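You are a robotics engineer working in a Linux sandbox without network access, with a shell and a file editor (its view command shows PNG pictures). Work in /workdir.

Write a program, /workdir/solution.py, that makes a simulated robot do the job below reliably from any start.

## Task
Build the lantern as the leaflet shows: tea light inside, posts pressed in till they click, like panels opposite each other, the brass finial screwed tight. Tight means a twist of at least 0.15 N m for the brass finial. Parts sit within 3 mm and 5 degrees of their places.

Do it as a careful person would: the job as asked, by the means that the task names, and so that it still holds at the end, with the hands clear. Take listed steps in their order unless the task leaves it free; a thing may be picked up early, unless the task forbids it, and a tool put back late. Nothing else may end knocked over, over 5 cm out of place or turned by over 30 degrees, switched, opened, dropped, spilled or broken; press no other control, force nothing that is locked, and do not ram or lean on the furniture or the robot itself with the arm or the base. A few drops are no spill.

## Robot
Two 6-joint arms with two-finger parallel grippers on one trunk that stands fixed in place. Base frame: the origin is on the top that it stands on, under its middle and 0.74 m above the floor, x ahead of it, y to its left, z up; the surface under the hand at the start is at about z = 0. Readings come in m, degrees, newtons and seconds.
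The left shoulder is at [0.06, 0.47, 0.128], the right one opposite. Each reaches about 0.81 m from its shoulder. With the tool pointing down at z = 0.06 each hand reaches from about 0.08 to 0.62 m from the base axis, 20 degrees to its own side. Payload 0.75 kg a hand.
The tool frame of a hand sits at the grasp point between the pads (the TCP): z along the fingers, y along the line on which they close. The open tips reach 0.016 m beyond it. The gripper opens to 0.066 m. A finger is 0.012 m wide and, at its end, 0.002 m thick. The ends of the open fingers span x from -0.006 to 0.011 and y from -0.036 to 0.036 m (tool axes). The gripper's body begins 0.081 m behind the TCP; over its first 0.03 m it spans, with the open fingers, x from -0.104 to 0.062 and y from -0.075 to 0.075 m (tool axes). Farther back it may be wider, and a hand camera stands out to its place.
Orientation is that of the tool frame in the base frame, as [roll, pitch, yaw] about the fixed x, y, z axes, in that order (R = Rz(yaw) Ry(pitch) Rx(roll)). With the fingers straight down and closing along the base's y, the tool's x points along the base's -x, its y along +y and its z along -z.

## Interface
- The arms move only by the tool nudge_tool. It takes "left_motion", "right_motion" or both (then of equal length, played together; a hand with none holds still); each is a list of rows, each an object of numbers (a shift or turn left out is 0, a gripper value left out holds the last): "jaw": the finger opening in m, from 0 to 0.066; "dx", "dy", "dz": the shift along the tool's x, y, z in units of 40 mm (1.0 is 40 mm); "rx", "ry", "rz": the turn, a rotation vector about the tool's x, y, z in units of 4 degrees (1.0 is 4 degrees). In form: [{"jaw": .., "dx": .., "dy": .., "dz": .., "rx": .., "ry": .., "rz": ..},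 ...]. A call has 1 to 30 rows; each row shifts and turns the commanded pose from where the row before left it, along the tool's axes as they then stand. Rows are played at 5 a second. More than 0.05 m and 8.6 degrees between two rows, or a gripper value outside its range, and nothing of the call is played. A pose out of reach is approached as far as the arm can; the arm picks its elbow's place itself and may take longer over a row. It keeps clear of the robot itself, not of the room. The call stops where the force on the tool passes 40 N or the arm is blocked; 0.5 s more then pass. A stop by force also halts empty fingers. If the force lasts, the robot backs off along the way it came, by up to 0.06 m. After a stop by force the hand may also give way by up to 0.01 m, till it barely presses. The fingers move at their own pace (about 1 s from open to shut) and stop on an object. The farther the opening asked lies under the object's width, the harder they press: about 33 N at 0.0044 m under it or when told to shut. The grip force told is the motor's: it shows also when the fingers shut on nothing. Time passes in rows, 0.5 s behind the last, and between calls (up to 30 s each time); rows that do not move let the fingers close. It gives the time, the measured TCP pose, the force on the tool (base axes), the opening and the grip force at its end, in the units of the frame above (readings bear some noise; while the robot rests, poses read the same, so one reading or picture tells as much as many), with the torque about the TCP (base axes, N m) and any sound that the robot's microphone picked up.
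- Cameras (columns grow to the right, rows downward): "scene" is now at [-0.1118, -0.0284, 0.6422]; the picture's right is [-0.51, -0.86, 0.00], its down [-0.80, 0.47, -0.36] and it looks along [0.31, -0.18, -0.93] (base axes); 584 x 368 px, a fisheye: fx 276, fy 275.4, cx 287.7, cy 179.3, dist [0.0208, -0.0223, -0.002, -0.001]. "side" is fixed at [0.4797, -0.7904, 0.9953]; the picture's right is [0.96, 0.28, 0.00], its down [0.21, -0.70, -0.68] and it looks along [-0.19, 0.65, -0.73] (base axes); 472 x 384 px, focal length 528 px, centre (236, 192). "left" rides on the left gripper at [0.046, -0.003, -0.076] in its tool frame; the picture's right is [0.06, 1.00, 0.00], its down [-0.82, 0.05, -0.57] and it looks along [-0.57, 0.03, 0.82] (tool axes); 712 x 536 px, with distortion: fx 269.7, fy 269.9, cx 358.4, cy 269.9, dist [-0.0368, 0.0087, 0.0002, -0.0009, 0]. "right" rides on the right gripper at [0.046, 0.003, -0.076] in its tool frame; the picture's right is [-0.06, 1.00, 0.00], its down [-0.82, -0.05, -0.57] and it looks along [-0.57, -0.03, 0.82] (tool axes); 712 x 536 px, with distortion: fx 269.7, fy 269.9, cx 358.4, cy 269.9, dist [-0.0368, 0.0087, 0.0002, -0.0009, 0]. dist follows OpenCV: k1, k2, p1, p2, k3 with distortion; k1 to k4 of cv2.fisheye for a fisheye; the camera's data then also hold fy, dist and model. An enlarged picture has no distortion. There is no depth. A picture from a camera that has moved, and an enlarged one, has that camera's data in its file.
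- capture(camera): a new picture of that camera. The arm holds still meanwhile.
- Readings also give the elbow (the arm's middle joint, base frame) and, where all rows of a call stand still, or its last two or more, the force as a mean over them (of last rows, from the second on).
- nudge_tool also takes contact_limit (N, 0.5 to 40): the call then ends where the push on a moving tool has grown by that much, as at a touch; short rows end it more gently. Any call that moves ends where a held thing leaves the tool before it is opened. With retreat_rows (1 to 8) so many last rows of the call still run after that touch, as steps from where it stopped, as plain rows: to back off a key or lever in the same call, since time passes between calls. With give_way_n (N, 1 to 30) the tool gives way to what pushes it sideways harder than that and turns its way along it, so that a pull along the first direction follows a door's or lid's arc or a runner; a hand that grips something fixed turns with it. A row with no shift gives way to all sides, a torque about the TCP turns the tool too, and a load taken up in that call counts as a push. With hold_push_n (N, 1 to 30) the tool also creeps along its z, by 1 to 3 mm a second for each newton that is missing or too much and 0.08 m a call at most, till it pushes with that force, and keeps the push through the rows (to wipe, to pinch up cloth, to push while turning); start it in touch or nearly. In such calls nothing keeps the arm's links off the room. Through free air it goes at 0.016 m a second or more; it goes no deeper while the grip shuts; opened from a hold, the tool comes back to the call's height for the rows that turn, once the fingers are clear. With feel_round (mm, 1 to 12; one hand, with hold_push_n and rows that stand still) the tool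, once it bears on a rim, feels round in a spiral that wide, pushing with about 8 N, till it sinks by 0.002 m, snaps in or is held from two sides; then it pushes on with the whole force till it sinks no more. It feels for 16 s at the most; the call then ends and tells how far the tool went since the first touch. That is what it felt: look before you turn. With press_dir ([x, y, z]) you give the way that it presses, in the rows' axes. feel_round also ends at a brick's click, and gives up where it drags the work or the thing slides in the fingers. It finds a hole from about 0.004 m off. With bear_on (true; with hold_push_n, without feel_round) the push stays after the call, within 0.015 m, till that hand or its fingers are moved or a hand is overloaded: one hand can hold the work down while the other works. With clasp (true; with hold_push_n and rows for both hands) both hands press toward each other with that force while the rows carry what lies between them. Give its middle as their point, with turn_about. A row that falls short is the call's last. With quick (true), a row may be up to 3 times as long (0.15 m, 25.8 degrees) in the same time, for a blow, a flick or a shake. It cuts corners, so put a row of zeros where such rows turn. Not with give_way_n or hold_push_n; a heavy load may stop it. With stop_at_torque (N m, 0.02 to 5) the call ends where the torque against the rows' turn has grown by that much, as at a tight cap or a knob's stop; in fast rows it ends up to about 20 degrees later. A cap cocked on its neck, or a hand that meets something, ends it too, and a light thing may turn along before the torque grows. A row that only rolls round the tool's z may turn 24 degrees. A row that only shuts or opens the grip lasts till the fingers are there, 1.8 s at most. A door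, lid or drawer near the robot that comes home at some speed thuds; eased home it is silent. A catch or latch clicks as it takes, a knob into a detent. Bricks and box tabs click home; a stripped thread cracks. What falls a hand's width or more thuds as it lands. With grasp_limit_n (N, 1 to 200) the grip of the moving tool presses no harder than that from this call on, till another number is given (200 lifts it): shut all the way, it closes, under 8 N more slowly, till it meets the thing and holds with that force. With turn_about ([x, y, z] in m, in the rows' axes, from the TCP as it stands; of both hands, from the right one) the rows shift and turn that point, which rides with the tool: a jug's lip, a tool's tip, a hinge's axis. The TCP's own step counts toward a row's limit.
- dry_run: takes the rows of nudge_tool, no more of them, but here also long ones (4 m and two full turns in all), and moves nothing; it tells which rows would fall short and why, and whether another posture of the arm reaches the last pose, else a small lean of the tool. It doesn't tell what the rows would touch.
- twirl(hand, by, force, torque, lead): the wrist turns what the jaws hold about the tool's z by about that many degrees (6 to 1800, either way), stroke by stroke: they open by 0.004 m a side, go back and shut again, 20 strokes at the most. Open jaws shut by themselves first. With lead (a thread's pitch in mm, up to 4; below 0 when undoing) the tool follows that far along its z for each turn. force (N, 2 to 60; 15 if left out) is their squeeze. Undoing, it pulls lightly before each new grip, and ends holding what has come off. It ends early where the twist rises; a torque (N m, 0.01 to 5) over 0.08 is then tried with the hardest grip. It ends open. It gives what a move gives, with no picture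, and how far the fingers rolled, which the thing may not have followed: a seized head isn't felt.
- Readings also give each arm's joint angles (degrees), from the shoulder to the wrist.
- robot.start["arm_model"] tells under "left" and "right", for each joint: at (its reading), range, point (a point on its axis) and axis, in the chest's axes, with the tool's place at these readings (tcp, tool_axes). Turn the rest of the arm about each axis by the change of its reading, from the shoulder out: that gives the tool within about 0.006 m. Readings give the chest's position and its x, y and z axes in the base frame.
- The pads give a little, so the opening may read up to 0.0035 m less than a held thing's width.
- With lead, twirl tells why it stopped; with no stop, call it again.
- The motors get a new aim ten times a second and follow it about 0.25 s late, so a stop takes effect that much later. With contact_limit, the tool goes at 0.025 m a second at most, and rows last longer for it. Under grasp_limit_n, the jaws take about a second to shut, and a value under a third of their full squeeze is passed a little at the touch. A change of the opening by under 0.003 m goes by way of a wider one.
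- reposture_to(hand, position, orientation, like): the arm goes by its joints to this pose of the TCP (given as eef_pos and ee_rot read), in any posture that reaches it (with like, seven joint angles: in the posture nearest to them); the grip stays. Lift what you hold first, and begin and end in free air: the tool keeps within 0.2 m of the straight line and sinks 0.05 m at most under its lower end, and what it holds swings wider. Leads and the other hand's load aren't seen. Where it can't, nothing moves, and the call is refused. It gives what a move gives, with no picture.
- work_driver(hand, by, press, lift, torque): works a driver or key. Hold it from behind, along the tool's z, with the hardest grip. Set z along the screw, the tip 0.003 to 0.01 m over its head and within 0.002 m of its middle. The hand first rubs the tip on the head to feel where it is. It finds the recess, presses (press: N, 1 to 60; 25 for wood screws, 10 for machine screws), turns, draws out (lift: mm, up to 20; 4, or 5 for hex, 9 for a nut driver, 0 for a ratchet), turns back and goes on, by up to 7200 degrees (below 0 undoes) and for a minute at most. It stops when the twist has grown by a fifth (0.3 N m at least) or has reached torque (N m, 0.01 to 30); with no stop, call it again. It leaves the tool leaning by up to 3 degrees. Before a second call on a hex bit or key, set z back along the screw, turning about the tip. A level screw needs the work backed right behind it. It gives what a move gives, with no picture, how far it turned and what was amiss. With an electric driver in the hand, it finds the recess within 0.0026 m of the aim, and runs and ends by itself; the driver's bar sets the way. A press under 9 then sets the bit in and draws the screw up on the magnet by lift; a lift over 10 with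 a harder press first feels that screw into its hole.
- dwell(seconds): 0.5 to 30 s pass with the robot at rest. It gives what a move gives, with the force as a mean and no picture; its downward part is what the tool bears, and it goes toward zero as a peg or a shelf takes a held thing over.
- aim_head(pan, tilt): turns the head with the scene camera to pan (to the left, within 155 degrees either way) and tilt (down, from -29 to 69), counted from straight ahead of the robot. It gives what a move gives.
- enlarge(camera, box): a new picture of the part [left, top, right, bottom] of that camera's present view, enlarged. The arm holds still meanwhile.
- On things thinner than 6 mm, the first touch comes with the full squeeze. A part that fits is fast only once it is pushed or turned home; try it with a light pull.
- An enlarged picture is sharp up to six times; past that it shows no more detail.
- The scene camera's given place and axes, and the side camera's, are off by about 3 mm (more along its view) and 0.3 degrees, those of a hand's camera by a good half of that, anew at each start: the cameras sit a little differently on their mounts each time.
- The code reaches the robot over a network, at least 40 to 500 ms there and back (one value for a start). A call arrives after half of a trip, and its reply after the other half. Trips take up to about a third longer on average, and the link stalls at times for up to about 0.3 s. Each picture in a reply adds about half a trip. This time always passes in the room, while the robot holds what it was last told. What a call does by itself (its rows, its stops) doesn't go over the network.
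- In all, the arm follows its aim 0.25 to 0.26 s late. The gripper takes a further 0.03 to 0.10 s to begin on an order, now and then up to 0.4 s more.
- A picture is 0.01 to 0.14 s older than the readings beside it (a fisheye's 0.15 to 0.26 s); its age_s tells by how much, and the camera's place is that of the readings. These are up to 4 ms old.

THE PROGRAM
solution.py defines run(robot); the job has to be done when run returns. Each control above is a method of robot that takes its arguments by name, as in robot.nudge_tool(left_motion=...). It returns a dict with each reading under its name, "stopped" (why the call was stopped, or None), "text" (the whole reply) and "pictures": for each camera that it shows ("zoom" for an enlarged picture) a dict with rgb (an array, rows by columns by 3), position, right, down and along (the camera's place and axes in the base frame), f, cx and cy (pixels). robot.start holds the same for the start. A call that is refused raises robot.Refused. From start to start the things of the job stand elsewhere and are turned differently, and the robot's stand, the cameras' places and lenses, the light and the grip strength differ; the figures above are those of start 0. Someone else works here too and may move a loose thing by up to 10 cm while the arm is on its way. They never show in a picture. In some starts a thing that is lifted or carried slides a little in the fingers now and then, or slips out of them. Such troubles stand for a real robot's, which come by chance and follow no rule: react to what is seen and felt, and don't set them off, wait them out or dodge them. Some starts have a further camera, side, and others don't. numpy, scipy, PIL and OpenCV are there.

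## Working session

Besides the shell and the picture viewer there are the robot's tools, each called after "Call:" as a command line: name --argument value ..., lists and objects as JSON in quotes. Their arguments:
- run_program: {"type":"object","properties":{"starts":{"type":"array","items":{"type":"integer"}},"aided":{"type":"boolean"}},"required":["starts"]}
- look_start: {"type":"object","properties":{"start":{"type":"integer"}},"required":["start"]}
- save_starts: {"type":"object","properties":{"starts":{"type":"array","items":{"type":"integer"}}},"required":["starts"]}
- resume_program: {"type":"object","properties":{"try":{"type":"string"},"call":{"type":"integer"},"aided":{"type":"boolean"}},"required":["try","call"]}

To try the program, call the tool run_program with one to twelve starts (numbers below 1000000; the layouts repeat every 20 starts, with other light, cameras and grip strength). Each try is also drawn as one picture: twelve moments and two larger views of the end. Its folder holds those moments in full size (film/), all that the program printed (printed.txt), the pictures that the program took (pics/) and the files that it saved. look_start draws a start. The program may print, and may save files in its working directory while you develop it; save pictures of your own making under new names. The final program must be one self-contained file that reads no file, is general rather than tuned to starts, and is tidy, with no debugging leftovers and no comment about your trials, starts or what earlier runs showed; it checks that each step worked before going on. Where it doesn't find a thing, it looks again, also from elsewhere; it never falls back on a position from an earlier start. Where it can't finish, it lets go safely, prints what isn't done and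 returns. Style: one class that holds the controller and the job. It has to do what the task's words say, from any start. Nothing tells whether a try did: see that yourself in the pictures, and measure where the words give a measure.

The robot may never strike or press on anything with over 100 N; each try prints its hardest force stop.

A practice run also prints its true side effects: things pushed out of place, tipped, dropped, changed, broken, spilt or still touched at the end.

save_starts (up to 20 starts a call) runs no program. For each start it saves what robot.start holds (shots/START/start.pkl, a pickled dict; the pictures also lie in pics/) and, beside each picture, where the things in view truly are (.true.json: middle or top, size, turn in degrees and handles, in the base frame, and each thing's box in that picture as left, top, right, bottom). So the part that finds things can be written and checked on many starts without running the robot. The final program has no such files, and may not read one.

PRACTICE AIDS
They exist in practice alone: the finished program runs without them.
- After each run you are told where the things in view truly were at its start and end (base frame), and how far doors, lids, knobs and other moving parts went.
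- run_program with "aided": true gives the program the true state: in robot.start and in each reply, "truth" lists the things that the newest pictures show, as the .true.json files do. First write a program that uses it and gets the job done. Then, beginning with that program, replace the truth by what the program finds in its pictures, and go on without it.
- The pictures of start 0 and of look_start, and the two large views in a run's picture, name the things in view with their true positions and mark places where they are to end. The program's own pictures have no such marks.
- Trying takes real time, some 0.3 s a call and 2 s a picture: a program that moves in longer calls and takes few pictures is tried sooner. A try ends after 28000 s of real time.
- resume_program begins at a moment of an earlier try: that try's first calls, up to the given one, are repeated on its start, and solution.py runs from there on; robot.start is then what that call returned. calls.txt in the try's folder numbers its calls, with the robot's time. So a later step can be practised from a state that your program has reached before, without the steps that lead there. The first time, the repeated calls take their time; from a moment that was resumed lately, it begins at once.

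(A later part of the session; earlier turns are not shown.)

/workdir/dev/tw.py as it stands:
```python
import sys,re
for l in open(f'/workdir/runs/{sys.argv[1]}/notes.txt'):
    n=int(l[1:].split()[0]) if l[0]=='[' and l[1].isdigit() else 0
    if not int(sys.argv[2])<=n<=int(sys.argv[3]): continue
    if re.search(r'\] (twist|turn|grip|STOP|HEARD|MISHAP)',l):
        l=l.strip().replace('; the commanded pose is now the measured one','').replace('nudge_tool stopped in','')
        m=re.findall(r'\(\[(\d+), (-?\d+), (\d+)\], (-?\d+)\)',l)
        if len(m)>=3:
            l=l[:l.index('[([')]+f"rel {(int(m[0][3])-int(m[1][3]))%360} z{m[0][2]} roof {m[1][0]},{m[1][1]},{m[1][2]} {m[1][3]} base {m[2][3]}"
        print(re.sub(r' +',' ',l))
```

```bash
cd /workdir; ls runs | tail -12; for r in runs/031*; do echo == $r; grep -n -E "slow|step|twist|STOP|stop" $r/notes.txt | tail -42 | cut -c1-200; done 2>/dev/null | head -150
```

```text
030_start200
030_start201
030_start204
030_start206
030_start208
030_start213
031_start221
031_start224
031_start225
031_start228
031_start234
031_start237
== runs/031_start221
13:[22 58s] SEARCH copper step 8 [169.8  48.5   8.9  -0.5  -0.2  45.6] 0.43 1.0 614 True
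14:[22 58s] SEARCH black step 8 [ 40.2 132.6   9.3  -0.   -0.1  15.1] 0.43 0.63 783 True
18:[23 58s] fit copper step [169.5  48.6   8.8  -0.5  -0.1  45.6] d [-0.3  0.1 -0.  -0.  -0.  -0. ] 0.38 0.98 120 
19:[23 58s] fit black step [ 40.  132.9   9.3  -0.   -0.1  15.2] d [-0.1  0.2 -0.   0.   0.   0.1] 0.49 0.91 154 
54:[55 147s] fit copper step [169.8  48.5   8.9  -0.5  -0.2  45.6] d [0. 0. 0. 0. 0. 0.] 0.0 0.5 0 **
55:[55 147s] fit black step [ 40.1 132.8   9.3  -0.   -0.1  15.2] d [-0.1  0.2 -0.   0.  -0.   0.1] 0.48 0.94 154 
57:[55 147s] PLAN copper step left [168.7  49.5  29.4 179.8  15.5 135.5] 0.3
58:[57 155s] fit copper step [169.8  48.4   9.1  -0.5  -0.3  45.9] d [-0.1 -0.1  0.2  0.1 -0.1  0.3] 0.39 0.97 127 
62:[65 172s] fit copper step [ -2.8   0.4 102.1  -4.9  -7.3   1. ] d [ 0.6  0.5  1.1  1.7 -0.3  0.9] 0.38 0.63 194 
72:[77 194s] fit copper step [-0.2 -0.3 53.   0.  -0.7 -0.2] d [ 0.8 -0.6 -0.2 -0.  -0.6  0.2] 0.42 0.88 190 
73:[77 194s] fit copper step [-0.5  0.  53.6  0.4 -0.9 -0.2] d [ 0.5 -0.3 -4.6  0.3 -0.8  0.2] 0.4 0.88 224 
74:[77 194s] fit copper step [-2.4  0.5 68.6  1.2 -0.4  0.3] d [-1.4  0.2 -7.6  1.1 -0.2  0.7] 0.28 0.79 227 
75:[77 194s] SEATED copper step [ 0.8 -0.6 -0.2 -0.  -0.6  0.2] True
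78:[78 194s] fit black step [ 40.  132.8   9.3  -0.   -0.1  15.2] d [-0.1  0.2 -0.   0.  -0.   0.1] 0.48 0.93 154 
80:[78 194s] PLAN black step right [  41.1  129.1   30.1 -179.9   30.   -74.9] 1.7
81:[81 210s] fit black step [ 40.3 132.4   9.2  -0.7  -0.1  15.2] d [ 0.1 -0.2 -0.  -0.6 -0.2  0.1] 0.5 0.82 128 
84:[88 224s] fit black step [ -4.8  -0.5 104.3  -6.4  -7.1  -0.1] d [-0.7 -0.3 -0.4 -0.8 -0.2 -0. ] 0.35 1.0 163 
96:[102 249s] fit black step [-1.5  1.3 65.2 -0.3 -0.1 -1.1] d [ 0.6  0.1  0.2 -0.3  0.  -0.5] 0.4 0.9 245 
97:[102 249s] fit black step [-1.5  1.2 65.3 -0.5 -0.1 -1. ] d [ 0.6  0.  -4.7 -0.5  0.  -0.5] 0.39 0.91 271 
98:[102 249s] fit black step [-1.2  1.4 76.9  0.2  0.3 -0.6] d [ 0.9  0.2  0.9  0.2  0.4 -0.1] 0.17 0.75 256 **
99:[102 249s] SEATED black step [ 0.6  0.1  0.2 -0.3  0.  -0.5] True
== runs/031_start224
13:[22 46s] SEARCH copper step 8 [117.7  -3.7   8.9  -0.2  -0.4  19. ] 0.42 1.0 607 True
14:[22 46s] SEARCH black step 8 [175.9 -70.9   9.1   0.2  -0.2  71.7] 0.47 0.89 891 True
18:[23 46s] fit copper step [117.5  -3.6   8.9  -0.2  -0.4  19. ] d [-0.1  0.  -0.  -0.  -0.  -0. ] 0.42 1.0 121 
19:[23 46s] fit black step [175.8 -70.9   9.1   0.2  -0.2  71.7] d [-0.  -0.  -0.   0.   0.   0.1] 0.52 0.92 154 
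28:[30 78s] fit copper step [117.5  -3.6   8.9  -0.2  -0.4  19. ] d [-0.1  0.  -0.  -0.  -0.  -0. ] 0.42 1.0 121 
29:[30 78s] fit black step [175.8 -70.9   9.1   0.2  -0.2  71.7] d [-0.  -0.  -0.   0.   0.   0.1] 0.52 0.9 154 
51:[52 116s] fit copper step [117.7  -3.7   8.9  -0.2  -0.4  19. ] d [0. 0. 0. 0. 0. 0.] 0.0 0.5 0 **
52:[52 116s] fit black step [175.9 -70.9   9.1   0.2  -0.2  71.7] d [0. 0. 0. 0. 0. 0.] 0.0 0.5 0 **
54:[52 116s] PLAN copper step right [ 116.2   -4.1   29.4 -179.8   15.4 -161. ] 0.3
55:[55 131s] fit copper step [117.5  -3.7   9.   -0.3  -0.2  18.8] d [-0.2 -0.1  0.1 -0.1  0.1 -0.2] 0.41 1.0 128 
58:[62 144s] fit copper step [ -1.3   3.3 105.   -7.5   6.3  89.5] d [-0.4  1.1  1.1 -0.5 -0.4 -0.1] 0.4 1.0 120 
76:[81 174s] fit copper step [-1.9 -0.7 95.4 -7.1 -6.  90.5] d [-0.1 -0.3 -0.1 -0.2 -0.4 -0. ] 0.32 0.99 198 
88:[95 195s] fit copper step [-1.2 -0.8 53.5  0.2 -0.6  0.3] d [ 0.5  0.7  0.7  0.2 -0.4  0. ] 0.37 0.97 225 
89:[95 195s] fit copper step [-1.2 -0.9 53.8 -0.2 -0.6  0.3] d [ 0.5  0.6 -4.  -0.2 -0.4  0.1] 0.37 0.97 225 
90:[95 195s] fit copper step [-3.  -1.7 67.8 -1.2 -0.7 -0.7] d [-1.4 -0.1 -8.  -1.2 -0.5 -0.9] 0.24 0.85 226 
91:[95 195s] SEATED copper step [ 0.5  0.7  0.7  0.2 -0.4  0. ] True
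94:[96 195s] fit black step [175.9 -70.9   9.1   0.2  -0.2  71.7] d [0. 0. 0. 0. 0. 0.] 0.0 0.5 0 **
96:[96 195s] PLAN black step right [174.6 -70.5  29.6 179.8  14.8 161.6] 0.4
97:[98 204s] fit black step [175.8 -71.    9.1   0.4  -0.2  71.6] d [-0.1 -0.1 -0.   0.1  0.3 -0. ] 0.46 0.91 128 
100:[105 218s] fit black step [  -1.8   -0.1  103.7    7.5    7.5 -179.7] d [-0.5  0.2  0.4 -1.3 -0.1 -0.4] 0.38 1.0 115 
116:[123 244s] fit black step [-3.9  1.  65.2 -0.  -0.1  0.5] d [ 0.3  0.7  0.4 -0.1  0.1  0.2] 0.36 0.89 236 
117:[123 244s] fit black step [-3.9  1.  65.6  0.1 -0.1  0.5] d [ 0.3  0.7 -4.2  0.1  0.1  0.2] 0.35 0.9 236 
118:[123 244s] fit black step [-3.   0.9 77.4  0.2  0.1  0.4] d [1.3 0.6 1.6 0.2 0.3 0.1] 0.2 0.81 237 **
119:[123 244s] SEATED black step [ 0.3  0.7  0.4 -0.1  0.1  0.2] True
== runs/031_start225
13:[22 58s] SEARCH copper step 8 [ 131.7 -117.     9.    -0.2   -0.3   75.2] 0.43 0.98 715 True
14:[22 58s] SEARCH black step 8 [179.8 -48.8   9.1   0.2  -0.3  69.8] 0.48 0.91 741 True
18:[23 58s] fit copper step [ 131.7 -117.     9.    -0.2   -0.3   75.2] d [ 0.  0.  0. -0. -0.  0.] 0.48 0.99 146 
19:[23 58s] fit black step [179.8 -48.8   9.1   0.2  -0.3  69.9] d [-0.   0.1 -0.   0.  -0.   0. ] 0.49 0.91 154 
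42:[44 125s] fit copper step [ 131.7 -117.     9.    -0.2   -0.3   75.2] d [ 0.  0.  0. -0. -0.  0.] 0.48 0.99 146 
43:[44 125s] fit black step [179.8 -48.8   9.1   0.2  -0.3  69.8] d [0. 0. 0. 0. 0. 0.] 0.0 0.5 0 **
45:[44 125s] PLAN copper step left [ 131.9 -115.8   29.5  179.8   14.7   75.1] 0.4
46:[46 134s] fit copper step [ 132.  -117.3    8.8   -0.3   -0.4   75. ] d [ 0.3 -0.3 -0.2  0.1 -0.2 -0.2] 0.43 0.75 128 
49:[53 149s] fit copper step [  0.4   0.7 103.8  -7.9   6.3  90. ] d [ 0.8 -1.   0.4  0.9 -0.5  0.5] 0.36 0.63 207 
59:[65 170s] fit copper step [ 0.3 -3.1 53.2  0.1 -0.7  0.3] d [ 0.8  0.   0.1  0.1 -0.6  0.3] 0.4 0.91 241 
60:[65 170s] fit copper step [ 0.3 -3.1 53.4  0.1 -0.7  0.2] d [ 0.7  0.1 -4.7  0.1 -0.6  0.2] 0.39 0.91 249 
61:[65 170s] fit copper step [-1.4 -3.5 67.5  1.1 -0.2  0.7] d [-1.  -0.4 -8.6  1.1 -0.1  0.7] 0.24 0.84 253 
62:[65 170s] SEATED copper step [ 0.8  0.   0.1  0.1 -0.6  0.3] True
65:[66 170s] fit black step [179.8 -48.8   9.1   0.2  -0.3  69.8] d [0. 0. 0. 0. 0. 0.] 0.0 0.5 0 **
67:[66 170s] PLAN black step right [ 178.6  -52.4   30.   179.8   30.3 -110.3] 0.8
68:[69 186s] fit black step [179.8 -49.1   9.2   0.    0.3  69.9] d [-0.1 -0.3  0.1 -0.6  0.   0. ] 0.5 0.87 128 
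72:[77 200s] fit black step [ -2.6  -0.8 102.9  -7.2   7.2  89.6] d [ 0.1 -0.4 -2.3 -1.5 -0.2 -0.2] 0.35 0.99 152 
86:[93 228s] fit black step [ 0.5 -2.7 65.  -0.2 -0.1 -0. ] d [ 0.5  0.7  0.  -0.3  0.1  0. ] 0.37 0.89 271 
87:[93 228s] fit black step [ 0.5 -2.8 65.2 -0.4  0.  -0. ] d [ 0.5  0.6 -4.8 -0.4  0.2  0. ] 0.37 0.89 271 
88:[93 228s] fit black step [ 0.6 -3.4 77.5  0.7  0.   0.6] d [0.6 0.  1.4 0.7 0.1 0.6] 0.15 0.77 282 **
89:[93 228s] SEATED black step [ 0.5  0.7  0.  -0.3  0.1  0. ] True
== runs/031_start228
13:[22 44s] SEARCH copper step 8 [ 148.8 -171.3    9.     0.1   -0.3   -5.9] 0.44 0.98 427 True
14:[22 44s] SEARCH black step 8 [182.8  91.7   9.2   0.    0.5  10.4] 0.48 0.87 831 True
18:[23 44s] fit copper step [ 148.8 -171.2    9.     0.1   -0.2   -6. ] d [ 0.   0.1  0.  -0.   0.  -0.1] 0.4 0.97 89 
19:[23 44s] fit black step [183.2  92.    9.2   0.    0.5  10.5] d [ 0.4  0.3  0.  -0.   0.   0.1] 0.48 0.9 154 
42:[44 102s] fit copper step [ 148.8 -171.2    9.     0.1   -0.2   -6. ] d [ 0.   0.1  0.  -0.   0.  -0.1] 0.41 0.97 89 
43:[44 102s] fit black step [182.8  91.7   9.2   0.    0.5  10.4] d [0. 0. 0. 0. 0. 0.] 0.0 0.5 0 **
45:[44 102s] PLAN copper step right [ 150.  -171.4   29.5 -179.9   14.7   -5.9] 0.8
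46:[47 115s] fit copper step [ 149.  -171.3    9.4    0.    -0.1   -5.8] d [ 0.2 -0.   0.4 -0.1  0.2  0.1] 0.38 1.0 128 
49:[54 128s] fit copper step [  0.5   1.8 104.6   7.2   6.6 -89.2] d [-0.2  0.8 -0.8 -0.3 -0.1  0.2] 0.39 0.96 164 
61:[68 148s] fit copper step [ 0.1  1.5 53.5 -0.  -0.5 -0.3] d [ 0.5  0.9  0.4 -0.  -0.5 -0.2] 0.37 0.98 212 
62:[68 148s] fit copper step [ 0.1  1.2 53.9  0.2 -0.5 -0.2] d [ 0.5  0.6 -4.3  0.2 -0.5 -0.1] 0.37 0.98 213 
63:[68 148s] fit copper step [-3.6 -0.5 71.5  0.3 -0.6 -0.3] d [-3.2 -1.1 -4.6  0.3 -0.7 -0.2] 0.2 0.7 206 **
64:[68 148s] SEATED copper step [ 0.5  0.9  0.4 -0.  -0.5 -0.2] True
67:[69 148s] fit black step [182.8  91.7   9.2   0.    0.5  10.4] d [0. 0. 0. 0. 0. 0.] 0.0 0.5 0 **
69:[69 148s] PLAN black step left [ 179.4   91.1   30.   180.    29.5 -169.6] 1.1
70:[72 161s] fit black step [182.6  91.6   9.2   0.    0.7  10.3] d [-0.2 -0.1  0.1 -0.   0.2 -0.1] 0.52 0.82 128 
73:[79 174s] fit black step [ -0.3   0.7 103.4   7.2   6.9 -89.9] d [ 0.4  0.4  0.8  0.8 -0.2  0.1] 0.36 0.98 166 
87:[95 196s] fit black step [-1.1  0.8 65.6  0.4 -0.1 -0.1] d [ 0.6  0.6  0.4  0.4 -0.1  0.2] 0.38 0.89 270 
88:[95 196s] fit black step [-1.1  0.8 65.7  0.4 -0.1 -0.2] d [ 0.6  0.6 -4.5  0.4 -0.1  0.2] 0.38 0.89 270 
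89:[95 196s] fit black step [-0.9 -0.3 76.6  0.6  0.3 -0. ] d [ 0.8 -0.5  0.4  0.6  0.2  0.3] 0.15 0.77 282 **
90:[95 196s] SEATED black step [ 0.6  0.6  0.4  0.4 -0.1  0.2] True
== runs/031_start234
165:[198 567s] fit black step [115.6  47.5   9.1   0.1   0.2  62. ] d [ 0.  0. -0.  0.  0.  0.] 0.51 0.87 154 
167:[198 567s] PLAN copper step left [-183.2 -184.1   20.4 -179.8   14.9   57. ] 0.4
168:[202 585s] fit copper step [-183.5 -184.8   -0.3    0.1   -0.7   57.2] d [ 0.5  0.3 -0.2  0.5 -0.4  0.3] 0.48 0.13 128 **
169:[203 585s] fit copper step [-183.5 -184.7   -0.2    0.1   -0.7   57.2] d [ 0.5  0.4 -0.1  0.5 -0.4  0.3] 0.46 0.28 163 **
170:[207 595s] SEARCH copper step 2
171:[209 602s] SEARCH copper step 3 [-184.  -185.1   -0.2    0.2   -0.1   57. ] 0.43 0.53 236 True
172:[209 602s] MISHAP the copper step has moved
174:[210 602s] fit copper step [-184.1 -185.1   -0.2    0.2   -0.1   57. ] d [-0.1  0.1 -0.   0.   0.   0. ] 0.46 0.78 128 
175:[210 602s] fit black step [115.6  47.5   9.1   0.1   0.2  62. ] d [ 0.  0. -0.  0.  0.  0.] 0.51 0.86 154 
177:[210 602s] PLAN copper step left [-183.2 -184.    20.3 -179.8   14.9   57. ] 0.4
178:[214 620s] fit copper step [-183.4 -184.8   -0.5    0.2   -0.7   57.1] d [ 0.6  0.3 -0.3  0.5 -0.4  0.2] 0.47 0.15 108 **
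179:[215 620s] fit copper step [-183.4 -184.8   -0.4    0.2   -0.7   57.2] d [ 0.6  0.4 -0.2  0.5 -0.3  0.2] 0.45 0.26 158 **
180:[219 630s] SEARCH copper step 2
181:[221 637s] SEARCH copper step 3 [-184.  -185.1   -0.2    0.2   -0.1   57. ] 0.43 0.53 236 True
182:[221 637s] MISHAP the copper step has moved
184:[222 637s] fit copper step [-184.1 -185.    -0.2    0.2   -0.1   57. ] d [-0.1  0.1 -0.   0.   0.   0. ] 0.46 0.76 128 
185:[222 637s] fit black step [115.6  47.5   9.1   0.1   0.2  62. ] d [ 0.  0. -0.  0.  0.  0.] 0.51 0.89 154 
187:[222 637s] PLAN copper step left [-183.2 -184.    20.4 -179.8   14.9   57.1] 0.4
188:[226 654s] fit copper step [-183.3 -184.5   -0.4    0.2   -0.7   57.1] d [ 0.7  0.6 -0.3  0.5 -0.4  0.1] 0.47 0.15 109 **
189:[227 654s] fit copper step [-183.3 -184.6   -0.5    0.2   -0.7   57.2] d [ 0.7  0.5 -0.3  0.5 -0.4  0.2] 0.47 0.25 141 **
190:[231 664s] SEARCH copper step 2
191:[233 671s] SEARCH copper step 3 [-183.9 -185.2   -0.1    0.1   -0.1   56.9] 0.43 0.53 252 True
192:[233 671s] MISHAP the copper step has moved
194:[234 671s] fit copper step [-184.1 -185.1   -0.1    0.1   -0.1   57. ] d [-0.2  0.2 -0.   0.   0.   0. ] 0.46 0.73 128 
195:[234 671s] fit black step [115.6  47.5   9.1   0.1   0.2  62. ] d [ 0.  0. -0.  0.  0.  0.] 0.51 0.88 154 
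197:[234 671s] PLAN copper step left [-183.1 -184.1   20.4 -179.9   14.9   57. ] 0.4
198:[238 689s] fit copper step [-183.5 -184.7   -0.4    0.1   -0.8   57.2] d [ 0.4  0.5 -0.3  0.6 -0.4  0.3] 0.47 0.15 117 **
199:[239 689s] fit copper step [-183.5 -184.7   -0.4    0.1   -0.8   57.2] d [ 0.4  0.5 -0.2  0.6 -0.4  0.3] 0.46 0.23 159 **
200:[243 699s] SEARCH copper step 2
201:[245 706s] SEARCH copper step 3 [-184.  -185.1   -0.2    0.2   -0.1   57. ] 0.42 0.53 236 True
202:[245 706s] MISHAP the copper step has moved
204:[246 706s] fit copper step [-184.1 -185.    -0.2    0.2   -0.1   57. ] d [-0.1  0.1 -0.   0.   0.   0. ] 0.46 0.72 128 
205:[246 706s] fit black step [115.6  47.5   9.1   0.1   0.2  62. ] d [ 0.  0. -0.  0.  0.  0.] 0.51 0.86 154 
207:[246 706s] PLAN copper step left [-183.2 -184.    20.4 -179.8   14.9   57. ] 0.4
208:[250 724s] fit copper step [-183.4 -184.6   -0.4    0.2   -0.7   57.1] d [ 0.6  0.5 -0.3  0.5 -0.4  0.2] 0.47 0.15 109 **
209:[251 724s] fit copper step [-183.5 -184.6   -0.4    0.2   -0.7   57.2] d [ 0.6  0.5 -0.3  0.5 -0.4  0.3] 0.47 0.22 146 **
210:[255 734s] SEARCH copper step 2
211:[257 741s] SEARCH copper step 3 [-184.  -185.1   -0.2    0.2   -0.1   57. ] 0.42 0.53 236 True
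212:[257 741s] MISHAP the copper step has moved
227:<run_path>.Mishap: the copper step has moved
236:    while len(x.steps)>1: x.persist(x.fit_next)
240:<run_path>.Unfinished: the copper step has moved
== runs/031_start237
13:[22 49s] SEARCH copper step 8 [  7.1 110.8   8.6   0.2  -0.4  27.6] 0.4 0.82 678 True
14:[22 49s] SEARCH black step 8 [100.5  -6.7   9.2   0.   -0.3  75.1] 0.48 0.93 877 True
18:[23 49s] fit copper step [  7.  110.8   8.6   0.2  -0.5  27.5] d [-0.1  0.1 -0.   0.  -0.  -0.1] 0.41 0.99 116 
19:[23 49s] fit black step [100.5  -6.5   9.2   0.   -0.3  75.2] d [-0.   0.1 -0.   0.   0.   0. ] 0.51 0.93 154 
41:[43 107s] fit copper step [  7.  110.8   8.6   0.2  -0.5  27.5] d [-0.1  0.  -0.   0.  -0.  -0.1] 0.4 0.99 116 
42:[43 107s] fit black step [100.7  -6.5   9.2   0.   -0.3  75.1] d [0.2 0.1 0.  0.  0.  0. ] 0.42 0.94 122 
44:[43 107s] PLAN copper step left [  8.5 107.7  28.1 179.5 -15.2 117.7] 0.9
45:[45 114s] fit copper step [  7.4 110.6   8.6   0.2  -0.4  27.7] d [ 0.4 -0.1  0.   0.   0.   0.1] 0.03 0.0 96 **
46:[46 114s] fit copper step [  7.2 111.5   8.6   0.2  -0.4  27.9] d [ 0.1  0.7 -0.  -0.  -0.   0.4] 0.04 0.0 193 **
47:[49 121s] SEARCH copper step 2 [ 66.3 143.7   9.    0.   -0.1  24. ] 0.46 1.0 154 True
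48:[51 127s] SEARCH copper step 3 [ 66.2 143.3   8.9   0.1  -0.2  24. ] 0.45 0.91 228 True
49:[51 127s] MISHAP the copper step has moved
51:[52 127s] fit copper step [ 66.  143.5   8.9   0.1  -0.2  24. ] d [-0.2  0.2 -0.  -0.  -0.  -0. ] 0.42 1.0 131 
52:[52 127s] fit black step [100.6  -6.5   9.2   0.   -0.3  75.1] d [0.1 0.2 0.  0.  0.  0. ] 0.47 0.93 154 
54:[52 127s] PLAN copper step left [ 67.5 140.2  28.4 179.8 -15.1 114.1] 1.0
```

```bash
cd /workdir; for r in runs/031*; do echo == $r; grep -E "STROKE|HOLD|held|stroke|HEARD" $r/notes.txt | cut -c1-230 | sed 's/  */ /g'; done 2>/dev/null | head -120
```

```text
== runs/031_start221
[135 320s] stroke 0 [([214, 5, 100], 73), ([214, 5, 60], 179), ([215, 5, 20], -90)]
[151 348s] stroke 1 [([213, 6, 99], 138), ([213, 6, 60], 178), ([215, 5, 20], -90)]
[169 381s] stroke 2 [([214, 7, 98], -154), ([214, 7, 60], 178), ([215, 5, 20], -90)]
[186 411s] stroke 3 [([215, 9, 98], -93), ([215, 9, 60], 175), ([215, 5, 20], -90)]
[202 439s] stroke 4 [([216, 10, 97], -23), ([216, 10, 60], 173), ([215, 5, 20], -90)]
[219 470s] stroke 5 [([216, 12, 96], 42), ([216, 12, 60], 172), ([215, 5, 20], -90)]
[237 503s] stroke 6 [([218, 12, 95], 108), ([218, 12, 60], 168), ([215, 5, 20], -90)]
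[246 520s] HOLD inf [ 35.8 -50.7 56.8 180. 45.1 168.1]
[277 555s] STROKE 1 300 297:0.15 294:0.11 291:0.15 288:0.11 285:0.16 282:0.17 279:0.11 276:0.12 273:0.15 269:0.09 roof 161.0 161.0 z 0.095 [ 0.2 1.2 21.3] 0.0215
[309 592s] STROKE 1 270 267:0.15 264:0.14 261:0.12 258:0.13 255:0.13 252:0.15 249:0.16 246:0.14 243:0.13 240:0.12 roof 161.0 161.0 z 0.095 [ 0.3 0.8 20.4] 0.0232
[340 627s] STROKE 1 243 240:0.15 238:0.14 234:0.15 231:0.15 228:0.11 226:0.13 222:0.11 220:0.15 217:0.18 214:0.16 roof 161.0 161.0 z 0.095 [-0.3 1.5 20.6] 0.0218
[372 664s] STROKE 1 214 212:0.14 208:0.12 206:0.16 202:0.16 199:0.21 196:0.16 195:0.21 191:0.24 189:0.26 186:0.27 roof 161.0 159.0 z 0.095 [-0.1 1.5 21.7] 0.0224
[399 698s] STROKE 1 185 183:0.32 182:0.35 181:0.27 181:0.21 180:0.28 180:0.28 180:0.16 roof 160.0 153.0 z 0.095 [ 0.1 1. 19. ] 0.0224
[423 728s] STROKE 1 180 179:0.33 178:0.34 178:0.39 178:0.37 177:0.37 177:0.32 roof 153.0 140.0 z 0.095 [ 0.1 0.5 21.7] 0.0226
[445 756s] STROKE 1 176 177:0.29 176:0.29 177:0.29 176:0.23 176:0.30 roof 141.0 129.0 z 0.095 [ 0.6 1. 20.8] 0.0218
[466 781s] STROKE 1 176 176:0.27 176:0.23 176:0.15 176:0.05 176:0.20 roof 129.0 126.0 z 0.095 [ 0.1 1. 20.2] 0.0218
[487 806s] STROKE 1 176 176:0.28 176:0.25 176:0.28 175:0.26 176:0.17 roof 126.0 119.0 z 0.095 [ 0. 0.9 20.5] 0.0226
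[511 836s] STROKE -1 175 175:-0.29 176:-0.37 176:-0.26 177:-0.28 178:-0.26 177:-0.29 roof 123.0 138.0 z 0.095 [ 0.1 0.6 20.3] 0.0216
[535 866s] STROKE -1 177 178:-0.20 178:-0.21 178:-0.22 178:-0.20 178:-0.13 178:-0.08 roof 138.0 142.0 z 0.095 [ 0.1 0.4 20.5] 0.022
[560 898s] STROKE -1 178 178:-0.30 179:-0.29 179:-0.29 179:-0.25 180:-0.18 180:-0.17 roof 142.0 149.0 z 0.095 [ 0.1 -0.2 20.5] 0.0227
== runs/031_start224
[154 302s] stroke 0 [([259, 7, 100], -61), ([259, 7, 60], 177), ([265, 5, 20], -90)]
[172 327s] stroke 1 [([260, 7, 99], 0), ([260, 7, 60], 175), ([265, 5, 20], -90)]
[189 351s] stroke 2 [([260, 7, 99], 67), ([260, 7, 60], 175), ([265, 5, 20], -90)]
[206 376s] stroke 3 [([260, 6, 98], 129), ([260, 6, 60], 174), ([265, 5, 20], -90)]
[224 402s] stroke 4 [([261, 7, 97], -165), ([261, 7, 60], 173), ([265, 5, 20], -90)]
[239 422s] stroke 5 [([261, 6, 96], -99), ([261, 6, 60], 172), ([265, 5, 20], -90)]
[257 447s] stroke 6 [([263, 6, 95], -34), ([263, 6, 60], 168), ([265, 5, 20], -90)]
[263 455s] HOLD inf [ 30.8 -56.4 56.8 -180. 45.2 168. ]
[296 479s] STROKE 1 158 156:0.17 153:0.14 150:0.17 147:0.18 143:0.13 140:0.15 138:0.15 135:0.16 131:0.17 129:0.15 roof 168.0 168.0 z 0.095 [-0. -0.1 19.5] 0.0216
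[329 504s] STROKE 1 129 126:0.17 123:0.13 120:0.19 118:0.15 114:0.16 111:0.17 108:0.13 105:0.17 102:0.18 99:0.14 roof 168.0 168.0 z 0.095 [ 0.3 -0. 21.4] 0.0228
[361 526s] STROKE 1 99 97:0.17 94:0.16 91:0.14 88:0.17 85:0.14 82:0.19 79:0.17 76:0.19 73:0.15 70:0.17 roof 168.0 168.0 z 0.095 [ 0.1 -0.1 21.9] 0.0229
[391 546s] STROKE 1 70 68:0.15 65:0.20 62:0.20 59:0.21 56:0.25 53:0.27 50:0.29 47:0.34 44:0.36 43:0.25 roof 168.0 166.0 z 0.095 [ 1. 0.7 20.8] 0.0223
[414 564s] STROKE 1 43 43:0.28 42:0.35 42:0.32 42:0.31 42:0.30 42:0.26 roof 166.0 152.0 z 0.095 [ 0.9 0.9 21.3] 0.0229
[439 585s] STROKE 1 42 42:0.29 42:0.34 41:0.27 42:0.37 41:0.31 40:0.38 roof 152.0 138.0 z 0.095 [ 0.1 -0.8 21. ] 0.0223
[460 601s] STROKE 1 40 40:0.13 41:0.22 40:0.30 40:0.18 40:0.27 roof 138.0 132.0 z 0.095 [-0.4 -0.1 21.1] 0.0227
[480 615s] STROKE 1 40 40:0.26 40:0.16 40:0.25 40:0.26 40:0.30 roof 132.0 123.0 z 0.095 [ 0.6 -1.6 19.7] 0.0229
[501 632s] STROKE 1 40 40:0.30 39:0.24 39:0.28 40:0.32 40:0.26 roof 123.0 110.0 z 0.095 [ 0.5 0.2 20.5] 0.0232
[526 653s] STROKE -1 39 39:-0.35 39:-0.34 39:-0.32 40:-0.36 40:-0.32 40:-0.28 roof 110.0 120.0 z 0.095 [-0.5 0.5 21.8] 0.0231
[550 672s] STROKE -1 40 41:-0.32 41:-0.38 41:-0.33 42:-0.34 42:-0.26 43:-0.25 roof 120.0 134.0 z 0.095 [-0.4 1.1 20.5] 0.0225
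[571 688s] STROKE -1 43 43:-0.13 43:-0.16 42:-0.26 43:-0.21 43:-0.16 roof 133.0 147.0 z 0.095 [-0.5 2. 19.5] 0.022
== runs/031_start225
[128 303s] stroke 0 [([212, 47, 100], -141), ([212, 47, 60], -93), ([215, 55, 20], -90)]
[143 328s] stroke 1 [([213, 42, 99], -76), ([213, 42, 60], -96), ([215, 55, 20], -90)]
[161 360s] stroke 2 [([212, 41, 98], -9), ([211, 41, 60], -98), ([215, 55, 20], -90)]
[177 388s] stroke 3 [([212, 40, 98], 52), ([212, 40, 60], -104), ([215, 55, 20], -90)]
[193 415s] stroke 4 [([210, 36, 97], 121), ([210, 36, 60], -107), ([215, 55, 20], -90)]
[211 446s] stroke 5 [([210, 35, 96], -175), ([210, 35, 60], -108), ([215, 55, 20], -90)]
[227 474s] stroke 6 [([210, 31, 95], -104), ([210, 31, 60], -131), ([215, 55, 20], -90)]
[236 491s] HOLD inf [ 22.5 -81.9 56.7 180. 45.1 162.3]
[266 522s] STROKE 1 27 25:0.13 21:0.09 18:0.09 15:0.13 13:0.11 9:0.13 6:0.14 3:0.12 0:0.18 357:0.15 roof -131.0 -131.0 z 0.095 [ 2.4 -0.1 20.3] 0.023
[299 561s] STROKE 1 357 355:0.11 352:0.13 349:0.11 346:0.12 343:0.06 340:0.13 337:0.11 334:0.13 331:0.11 328:0.14 roof -131.0 -131.0 z 0.095 [ 1.5 0.4 23.4] 0.0231
[330 594s] STROKE 1 327 325:0.15 322:0.10 319:0.14 316:0.13 312:0.11 310:0.11 308:0.13 304:0.14 301:0.14 299:0.14 roof -131.0 -132.0 z 0.095 [ 1.8 -0.8 20.3] 0.0214
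[363 632s] STROKE 1 299 296:0.17 293:0.15 290:0.13 287:0.14 284:0.13 281:0.16 278:0.13 275:0.16 272:0.13 269:0.13 roof -132.0 -132.0 z 0.095 [ 1. -1.5 23.6] 0.023
[396 670s] STROKE 1 269 266:0.14 263:0.11 260:0.17 258:0.19 257:0.17 257:0.12 257:0.04 256:0.16 253:0.22 251:0.22 roof -132.0 -132.0 z 0.095 [ 0.7 -1.6 19.2] 0.0219
[425 702s] STROKE 1 250 249:0.20 247:0.26 244:0.32 242:0.30 240:0.33 240:0.27 240:0.33 240:0.14 239:0.30 roof -132.0 -146.0 z 0.095 [ 1. -0.7 20.4] 0.0227
[447 728s] STROKE 1 239 239:0.12 239:0.13 240:0.10 239:0.14 239:0.18 roof -146.0 -149.0 z 0.095 [ 0.5 -1.1 20.7] 0.0218
[468 753s] STROKE 1 239 238:0.20 238:0.10 239:0.12 238:0.16 239:0.18 roof -149.0 -152.0 z 0.095 [ 1. -0.1 19.2] 0.0215
[489 778s] STROKE 1 239 239:0.14 239:0.17 239:0.24 239:0.22 239:0.27 roof -148.0 -153.0 z 0.095 [ 0.6 -1.5 19.8] 0.0215
[512 804s] STROKE -1 239 238:-0.16 239:-0.24 239:-0.20 239:-0.18 240:-0.22 240:-0.15 roof -153.0 -137.0 z 0.095 [-0. -3. 22.] 0.0225
[535 832s] STROKE -1 240 239:-0.20 240:-0.16 239:-0.22 240:-0.31 240:-0.29 roof -137.0 -132.0 z 0.095 [-1.2 0. 18.7] 0.0197
[556 857s] STROKE -1 240 240:-0.11 240:-0.04 240:-0.13 240:-0.09 240:-0.09 roof -130.0 -130.0 z 0.095 [ 0.4 0.4 17.6] 0.0
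== runs/031_start228
[157 292s] stroke 0 [([265, 55, 100], 173), ([265, 55, 60], 178), ([265, 55, 20], -90)]
[174 314s] stroke 1 [([265, 56, 99], -128), ([265, 56, 60], 175), ([265, 55, 20], -90)]
[189 333s] stroke 2 [([266, 58, 99], -61), ([266, 58, 60], 132), ([265, 55, 20], -90)]
[206 356s] stroke 3 [([268, 58, 98], 4), ([268, 58, 60], 126), ([265, 55, 20], -90)]
[222 377s] stroke 4 [([266, 60, 97], 76), ([266, 60, 60], 119), ([265, 55, 20], -90)]
[239 399s] stroke 5 [([264, 59, 96], 140), ([264, 59, 60], 104), ([265, 55, 20], -90)]
[256 422s] stroke 6 [([265, 62, 96], -142), ([265, 62, 60], 96), ([265, 55, 20], -90)]
[263 432s] HOLD inf [ 40.2 -51.9 56.8 180. 45. 175.7]
[294 452s] STROKE 1 122 119:0.09 116:0.11 113:0.12 110:0.08 108:0.17 105:0.16 102:0.16 98:0.16 95:0.13 93:0.15 roof 96.0 96.0 z 0.095 [-0.2 1.5 21.5] 0.0228
[324 469s] STROKE 1 96 94:0.15 92:0.13 89:0.11 86:0.20 83:0.13 81:0.14 78:0.10 75:0.13 72:0.10 69:0.12 roof 97.0 95.0 z 0.095 [-0.9 1.3 21.8] 0.0215
[357 492s] STROKE 1 64 61:0.15 58:0.18 55:0.10 52:0.15 49:0.16 46:0.13 43:0.14 40:0.11 37:0.16 34:0.14 roof 96.0 96.0 z 0.095 [ 0. 0.4 21.6] 0.0216
[387 510s] STROKE 1 34 32:0.13 29:0.13 26:0.13 23:0.14 20:0.12 17:0.16 14:0.13 11:0.17 8:0.12 5:0.12 roof 95.0 95.0 z 0.095 [ 0. 0.4 21.8] 0.0231
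[417 527s] STROKE 1 5 5:0.15 5:0.13 2:0.12 359:0.11 356:0.12 353:0.14 350:0.10 347:0.12 344:0.13 341:0.10 roof 95.0 95.0 z 0.095 [ 0.3 -0.8 20.7] 0.0214
[449 548s] STROKE 1 341 338:0.15 335:0.09 333:0.16 329:0.16 326:0.12 324:0.11 321:0.11 317:0.10 314:0.10 311:0.09 roof 95.0 95.0 z 0.095 [-0.2 -0.4 20.5] 0.0228
[480 568s] STROKE 1 312 309:0.11 306:0.13 303:0.13 300:0.13 297:0.17 294:0.18 291:0.17 288:0.17 286:0.21 285:0.16 roof 95.0 95.0 z 0.095 [-0.4 -0.5 21.3] 0.0228
[512 589s] STROKE 1 285 282:0.23 280:0.32 277:0.30 274:0.35 273:0.30 272:0.28 272:0.38 272:0.37 271:0.32 271:0.33 roof 95.0 80.0 z 0.095 [ 0. 0.1 20.1] 0.0216
[532 603s] STROKE 1 271 271:0.24 271:0.23 271:0.23 270:0.26 271:0.25 roof 80.0 67.0 z 0.095 [ 0.1 0.1 19.8] 0.023
[557 622s] STROKE 1 271 270:0.32 271:0.27 270:0.27 269:0.27 270:0.31 270:0.24 roof 64.0 48.0 z 0.095 [ 1.1 -0.6 21.4] 0.0215
[579 636s] STROKE 1 270 270:0.12 269:0.14 269:0.17 269:0.20 269:0.23 269:0.26 roof 48.0 44.0 z 0.095 [ 1.2 1. 20.7] 0.0217
[602 653s] STROKE -1 269 269:-0.26 270:-0.24 270:-0.35 270:-0.30 270:-0.41 270:-0.27 roof 42.0 57.0 z 0.095 [ 0.1 -0.2 21.5] 0.0218
[625 669s] STROKE -1 270 270:-0.21 270:-0.26 270:-0.26 271:-0.22 271:-0.16 271:-0.05 roof 57.0 64.0 z 0.095 [-0.4 1.9 21. ] 0.0221
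[646 684s] STROKE -1 271 271:-0.29 271:-0.29 271:-0.23 271:-0.24 271:-0.21 roof 60.0 70.0 z 0.095 [-0.2 2.2 21.4] 0.0231
== runs/031_start234
== runs/031_start237
[133 261s] stroke 0 [([265, 7, 100], 56), ([265, 7, 60], 177), ([265, 5, 20], -90)]
[149 284s] stroke 1 [([264, 12, 100], 126), ([264, 12, 60], 175), ([265, 5, 20], -90)]
[165 307s] stroke 2 [([263, 16, 99], -171), ([263, 16, 60], 171), ([265, 5, 20], -90)]
[183 334s] stroke 3 [([261, 19, 98], -102), ([261, 19, 60], 169), ([265, 5, 20], -90)]
[199 357s] stroke 4 [([262, 20, 97], -38), ([262, 20, 60], 168), ([265, 5, 20], -90)]
[215 380s] stroke 5 [([262, 22, 96], 37), ([262, 22, 60], 163), ([265, 5, 20], -90)]
[233 406s] stroke 6 [([263, 23, 95], 101), ([263, 23, 60], 162), ([265, 5, 20], -90)]
[239 414s] HOLD inf [ 24. -43.1 56.6 179.9 45.2 161.7]
[272 442s] STROKE 1 299 297:0.15 294:0.14 291:0.16 288:0.12 285:0.12 282:0.15 279:0.17 276:0.14 273:0.15 270:0.15 roof 162.0 162.0 z 0.095 [-1.5 1.6 22.6] 0.0224
[305 469s] STROKE 1 263 261:0.19 258:0.13 255:0.12 252:0.18 249:0.13 246:0.16 243:0.18 240:0.15 237:0.11 234:0.20 roof 162.0 162.0 z 0.095 [ 0.5 0.5 19.1] 0.0216
[338 496s] STROKE 1 234 232:0.15 229:0.16 225:0.16 222:0.16 219:0.09 216:0.16 213:0.14 210:0.13 207:0.11 204:0.09 roof 162.0 162.0 z 0.095 [-0.1 0.5 21.5] 0.0228
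[369 520s] STROKE 1 208 205:0.14 202:0.14 199:0.16 196:0.17 193:0.16 191:0.14 187:0.19 186:0.19 183:0.14 180:0.19 roof 163.0 162.0 z 0.095 [ 0.1 1.1 21. ] 0.0216
[401 546s] STROKE 1 180 177:0.22 174:0.25 171:0.26 168:0.24 166:0.35 164:0.32 163:0.41 163:0.32 162:0.42 161:0.38 roof 162.0 151.0 z 0.095 [ 0.5 -0.2 20.8] 0.0222
[422 564s] STROKE 1 161 161:0.30 161:0.28 161:0.08 161:0.22 161:0.19 roof 151.0 148.0 z 0.095 [-0.9 1.5 19.3] 0.0215
[445 585s] STROKE 1 160 161:0.26 161:0.24 161:0.22 160:0.27 160:0.19 roof 149.0 136.0 z 0.095 [-0.3 2.7 23.4] 0.0231
[468 607s] STROKE 1 160 160:0.37 160:0.30 160:0.42 160:0.34 160:0.36 roof 135.0 121.0 z 0.095 [ 0. 0.6 20.9] 0.0223
[492 628s] STROKE -1 159 160:-0.27 160:-0.22 160:-0.20 160:-0.18 160:-0.14 160:-0.21 roof 121.0 123.0 z 0.095 [-0.2 0.4 19.9] 0.0217
[515 647s] STROKE -1 159 160:-0.31 161:-0.29 160:-0.25 161:-0.23 160:-0.20 161:-0.23 roof 123.0 133.0 z 0.095 [ 0.8 0.8 20. ] 0.0229
[535 663s] STROKE -1 161 161:-0.24 161:-0.29 161:-0.33 161:-0.28 161:-0.34 roof 133.0 147.0 z 0.095 [-0.4 0.9 21.2] 0.0227
```

```bash
cd /workdir; python3 dev/tw.py 030_start200 0 9999 | grep -n -E "turn|twist|STOP|grip " | tail -75 | cut -c1-170 | head -75
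```

```text
117:[691 1316s] twist 0.18 -20.9 [-0.03, -0.1, 0.2] rel 314 z200 roof 267,-47,165 86 base -92
118:[693 1317s] twist 0.18 -19.5 [-0.12, 0.06, 0.2] rel 314 z200 roof 267,-48,165 85 base -93
119:[695 1318s] twist 0.26 -18.4 [0.16, -0.04, 0.39] rel 314 z200 roof 268,-48,165 84 base -93
120:[697 1319s] twist 0.24 -17.3 [0.18, -0.18, 0.39] rel 313 z200 roof 268,-48,165 84 base -94
121:[699 1320s] twist 0.21 -16.0 [0.2, -0.11, 0.31] rel 313 z200 roof 268,-49,165 83 base -94
122:[701 1321s] twist 0.21 -14.7 [0.18, 0.07, 0.43] rel 312 z200 roof 269,-49,165 83 base -94
123:[703 1322s] twist 0.21 -13.4 [0.1, 0.21, 0.56] rel 311 z200 roof 268,-49,165 83 base -95
124:[705 1323s] twist 0.23 -12.2 [0.21, -0.17, 0.48] rel 311 z200 roof 268,-49,165 82 base -95
125:[707 1324s] twist 0.25 -11.1 [-0.13, 0.32, 0.41] rel 310 z200 roof 268,-49,165 82 base -95
126:[709 1324s] twist 0.26 -10.1 [0.19, -0.09, 0.5] rel 310 z200 roof 268,-49,165 82 base -96
127:[711 1326s] twist 0.19 -8.7 [0.09, -0.13, 0.22] rel 310 z200 roof 268,-49,165 82 base -96
128:[713 1326s] twist 0.24 -7.5 [-0.17, 0.1, 0.22] rel 310 z200 roof 268,-48,165 82 base -96
129:[715 1327s] twist 0.22 -6.3 [0.14, -0.1, 0.29] rel 310 z200 roof 268,-48,165 81 base -96
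130:[717 1328s] twist 0.2 -5.0 [0.05, 0.29, 0.36] rel 310 z200 roof 268,-48,165 81 base -96
131:[719 1329s] twist 0.23 -3.8 [0.21, -0.17, 0.36] rel 309 z200 roof 268,-48,165 81 base -97
132:[721 1330s] twist 0.2 -2.5 [-0.22, 0.06, 0.46] rel 310 z200 roof 267,-47,165 81 base -97
133:[723 1331s] twist 0.15 -0.9 [0.08, 0.18, 0.3] rel 310 z200 roof 268,-47,165 80 base -97
134:[725 1332s] twist 0.24 0.2 [-0.15, 0.06, 0.57] rel 309 z200 roof 267,-46,165 81 base -98
136:[727 1332s] twist 0.14 1.9 [0.08, 0.25, 0.27] rel 310 z200 roof 267,-46,165 80 base -98
137:[730 1335s] STOP row 3 (right hand): the torque grew by the amount asked
138:[731 1335s] turn 2215 [-2. -8.1 21. ] 0.0202 [-0.5, 0.0, -0.4] [-0.11, 0.11, -0.13] rel 309 z200 roof 268,-46,165 83 base -98
139:[733 1336s] twist -0.01 5.4 [0.01, 0.04, -0.15] rel 309 z200 roof 267,-47,164 83 base -98
140:[735 1337s] twist 0.18 6.0 [0.15, -0.12, 0.16] rel 309 z200 roof 268,-47,164 82 base -98
141:[737 1338s] twist 0.15 7.5 [0.16, -0.08, 0.22] rel 309 z200 roof 268,-47,164 81 base -98
142:[739 1339s] twist 0.23 8.7 [0.11, 0.0, 0.42] rel 309 z200 roof 268,-47,165 80 base -98
143:[741 1340s] twist 0.16 10.2 [0.22, 0.18, 0.36] rel 309 z200 roof 268,-47,165 79 base -99
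144:[743 1341s] twist 0.18 11.6 [0.11, 0.04, 0.37] rel 309 z200 roof 268,-48,165 78 base -100
146:[745 1342s] twist 0.17 13.1 [0.21, 0.28, 0.29] rel 309 z200 roof 268,-48,165 77 base -100
147:[747 1343s] twist 0.3 14.0 [0.32, 0.01, 0.39] rel 308 z200 roof 268,-48,165 77 base -101
148:[749 1344s] twist 0.29 14.9 [0.59, 0.15, 0.43] rel 308 z200 roof 268,-49,165 76 base -102
149:[751 1344s] twist 0.2 16.2 [0.46, 0.06, 0.24] rel 308 z200 roof 268,-49,165 76 base -102
150:[753 1345s] twist 0.27 17.2 [-0.11, 0.04, 0.52] rel 307 z200 roof 267,-49,165 76 base -103
152:[755 1346s] twist 0.12 19.0 [0.35, 0.13, 0.23] rel 307 z200 roof 268,-48,165 75 base -103
153:[757 1347s] twist 0.28 19.7 [0.08, -0.08, 0.31] rel 307 z200 roof 268,-49,165 75 base -104
154:[759 1348s] twist 0.16 21.2 [0.18, 0.01, 0.14] rel 308 z200 roof 269,-48,164 75 base -104
155:[761 1349s] twist 0.18 22.6 [0.21, 0.18, 0.33] rel 308 z200 roof 269,-49,165 74 base -104
157:[763 1350s] twist 0.18 24.0 [0.47, 0.25, 0.59] rel 308 z200 roof 268,-49,165 75 base -104
159:[765 1351s] twist 0.27 25.0 [0.22, -0.18, 0.27] rel 308 z200 roof 269,-49,165 74 base -104
160:[767 1352s] twist 0.15 26.6 [0.32, 0.09, 0.26] rel 307 z200 roof 269,-49,165 75 base -104
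161:[769 1353s] twist 0.23 27.7 [0.22, -0.11, 0.28] rel 308 z200 roof 269,-49,165 74 base -104
162:[771 1354s] twist 0.15 29.3 [-0.11, 0.11, 0.25] rel 307 z200 roof 269,-48,165 75 base -104
163:[773 1354s] twist 0.13 30.9 [-0.15, -0.26, 0.11] rel 307 z200 roof 269,-48,164 76 base -104
164:[775 1355s] twist 0.13 32.4 [0.15, -0.16, 0.26] rel 308 z200 roof 269,-49,165 75 base -104
165:[777 1356s] twist 0.14 33.8 [0.23, 0.09, 0.17] rel 307 z200 roof 270,-49,165 76 base -104
166:[779 1357s] twist 0.16 35.3 [0.18, -0.22, 0.22] rel 307 z200 roof 270,-48,165 76 base -104
167:[781 1358s] twist 0.18 36.7 [-0.04, -0.01, 0.09] rel 308 z200 roof 270,-49,165 76 base -104
168:[784 1362s] STOP row 4 (right hand): the held thing left the tool
169:[785 1362s] turn 2225 [ -8.8 -10.4 22.3] 0.0 [0.2, 2.3, 2.2] [-0.12, 0.09, -0.09] rel 308 z200 roof 272,-49,165 76 base -104
170:[787 1363s] twist 0.02 46.2 [-0.06, 0.06, -0.05] rel 308 z200 roof 270,-49,164 76 base -104
171:[789 1364s] twist 0.15 47.1 [0.12, -0.15, 0.12] rel 308 z200 roof 270,-49,165 76 base -104
172:[791 1365s] twist 0.1 48.9 [0.11, 0.01, 0.14] rel 308 z200 roof 270,-49,165 76 base -104
173:[793 1366s] twist 0.21 49.8 [0.16, -0.14, 0.1] rel 308 z200 roof 270,-49,164 76 base -104
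174:[795 1366s] twist 0.12 51.5 [0.09, 0.03, 0.14] rel 308 z200 roof 270,-49,165 76 base -104
175:[797 1367s] twist 0.14 52.9 [0.12, -0.12, 0.07] rel 308 z200 roof 270,-49,165 76 base -104
176:[799 1368s] twist 0.12 54.5 [0.06, 0.01, 0.13] rel 308 z200 roof 270,-49,165 76 base -104
177:[801 1369s] twist 0.13 56.0 [0.19, -0.07, 0.11] rel 307 z200 roof 270,-50,165 76 base -104
178:[803 1370s] twist 0.18 57.2 [-0.05, -0.05, 0.12] rel 307 z200 roof 270,-50,165 76 base -104
179:[805 1371s] twist 0.13 58.9 [0.2, 0.02, 0.11] rel 307 z200 roof 270,-50,165 76 base -104
180:[807 1372s] twist 0.12 60.4 [0.21, 0.01, 0.15] rel 307 z200 roof 270,-50,165 76 base -104
181:[809 1373s] twist 0.2 61.6 [-0.02, -0.06, 0.1] rel 307 z200 roof 270,-50,165 76 base -104
182:[811 1374s] twist 0.12 63.3 [-0.09, 0.07, 0.1] rel 307 z200 roof 270,-49,165 76 base -104
183:[813 1375s] twist 0.2 64.4 [0.01, -0.06, 0.11] rel 307 z200 roof 270,-50,165 76 base -104
184:[815 1376s] twist 0.14 66.0 [-0.15, -0.03, 0.12] rel 307 z200 roof 271,-49,165 77 base -104
185:[817 1377s] twist 0.16 67.4 [0.16, -0.02, 0.17] rel 308 z200 roof 272,-50,165 76 base -104
186:[819 1378s] twist 0.17 68.9 [-0.02, -0.04, 0.09] rel 308 z200 roof 272,-50,165 76 base -104
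187:[821 1378s] twist 0.13 70.6 [0.15, 0.01, 0.12] rel 308 z200 roof 271,-50,165 76 base -104
188:[823 1379s] twist 0.1 72.2 [0.17, 0.03, 0.15] rel 308 z200 roof 271,-50,165 76 base -104
189:[825 1380s] twist 0.19 73.3 [0.15, -0.03, 0.13] rel 308 z200 roof 272,-50,165 76 base -104
190:[827 1381s] twist 0.14 74.9 [-0.09, 0.08, 0.14] rel 307 z200 roof 271,-49,165 76 base -104
191:[829 1382s] twist 0.14 76.5 [0.13, -0.06, 0.16] rel 307 z200 roof 271,-50,165 76 base -104
192:[831 1383s] twist 0.1 78.1 [-0.14, -0.03, 0.14] rel 308 z200 roof 272,-49,165 76 base -104
193:[833 1384s] twist 0.15 79.4 [0.1, -0.13, 0.07] rel 307 z201 roof 272,-50,165 77 base -104
194:[835 1385s] twist 0.13 81.0 [-0.05, -0.01, 0.08] rel 308 z201 roof 273,-50,165 76 base -104
195:[839 1394s] turn 2293 [-10.9 -15.4 17.8] 0.0 [4.5, 12.7, 6.5] [-0.1, -0.04, 0.1] rel 308 z201 roof 272,-50,165 76 base -104
196:[850 1412s] grip [-4.7 1.4 15.6 1.5 -0.8 0.6] 0.0001
```

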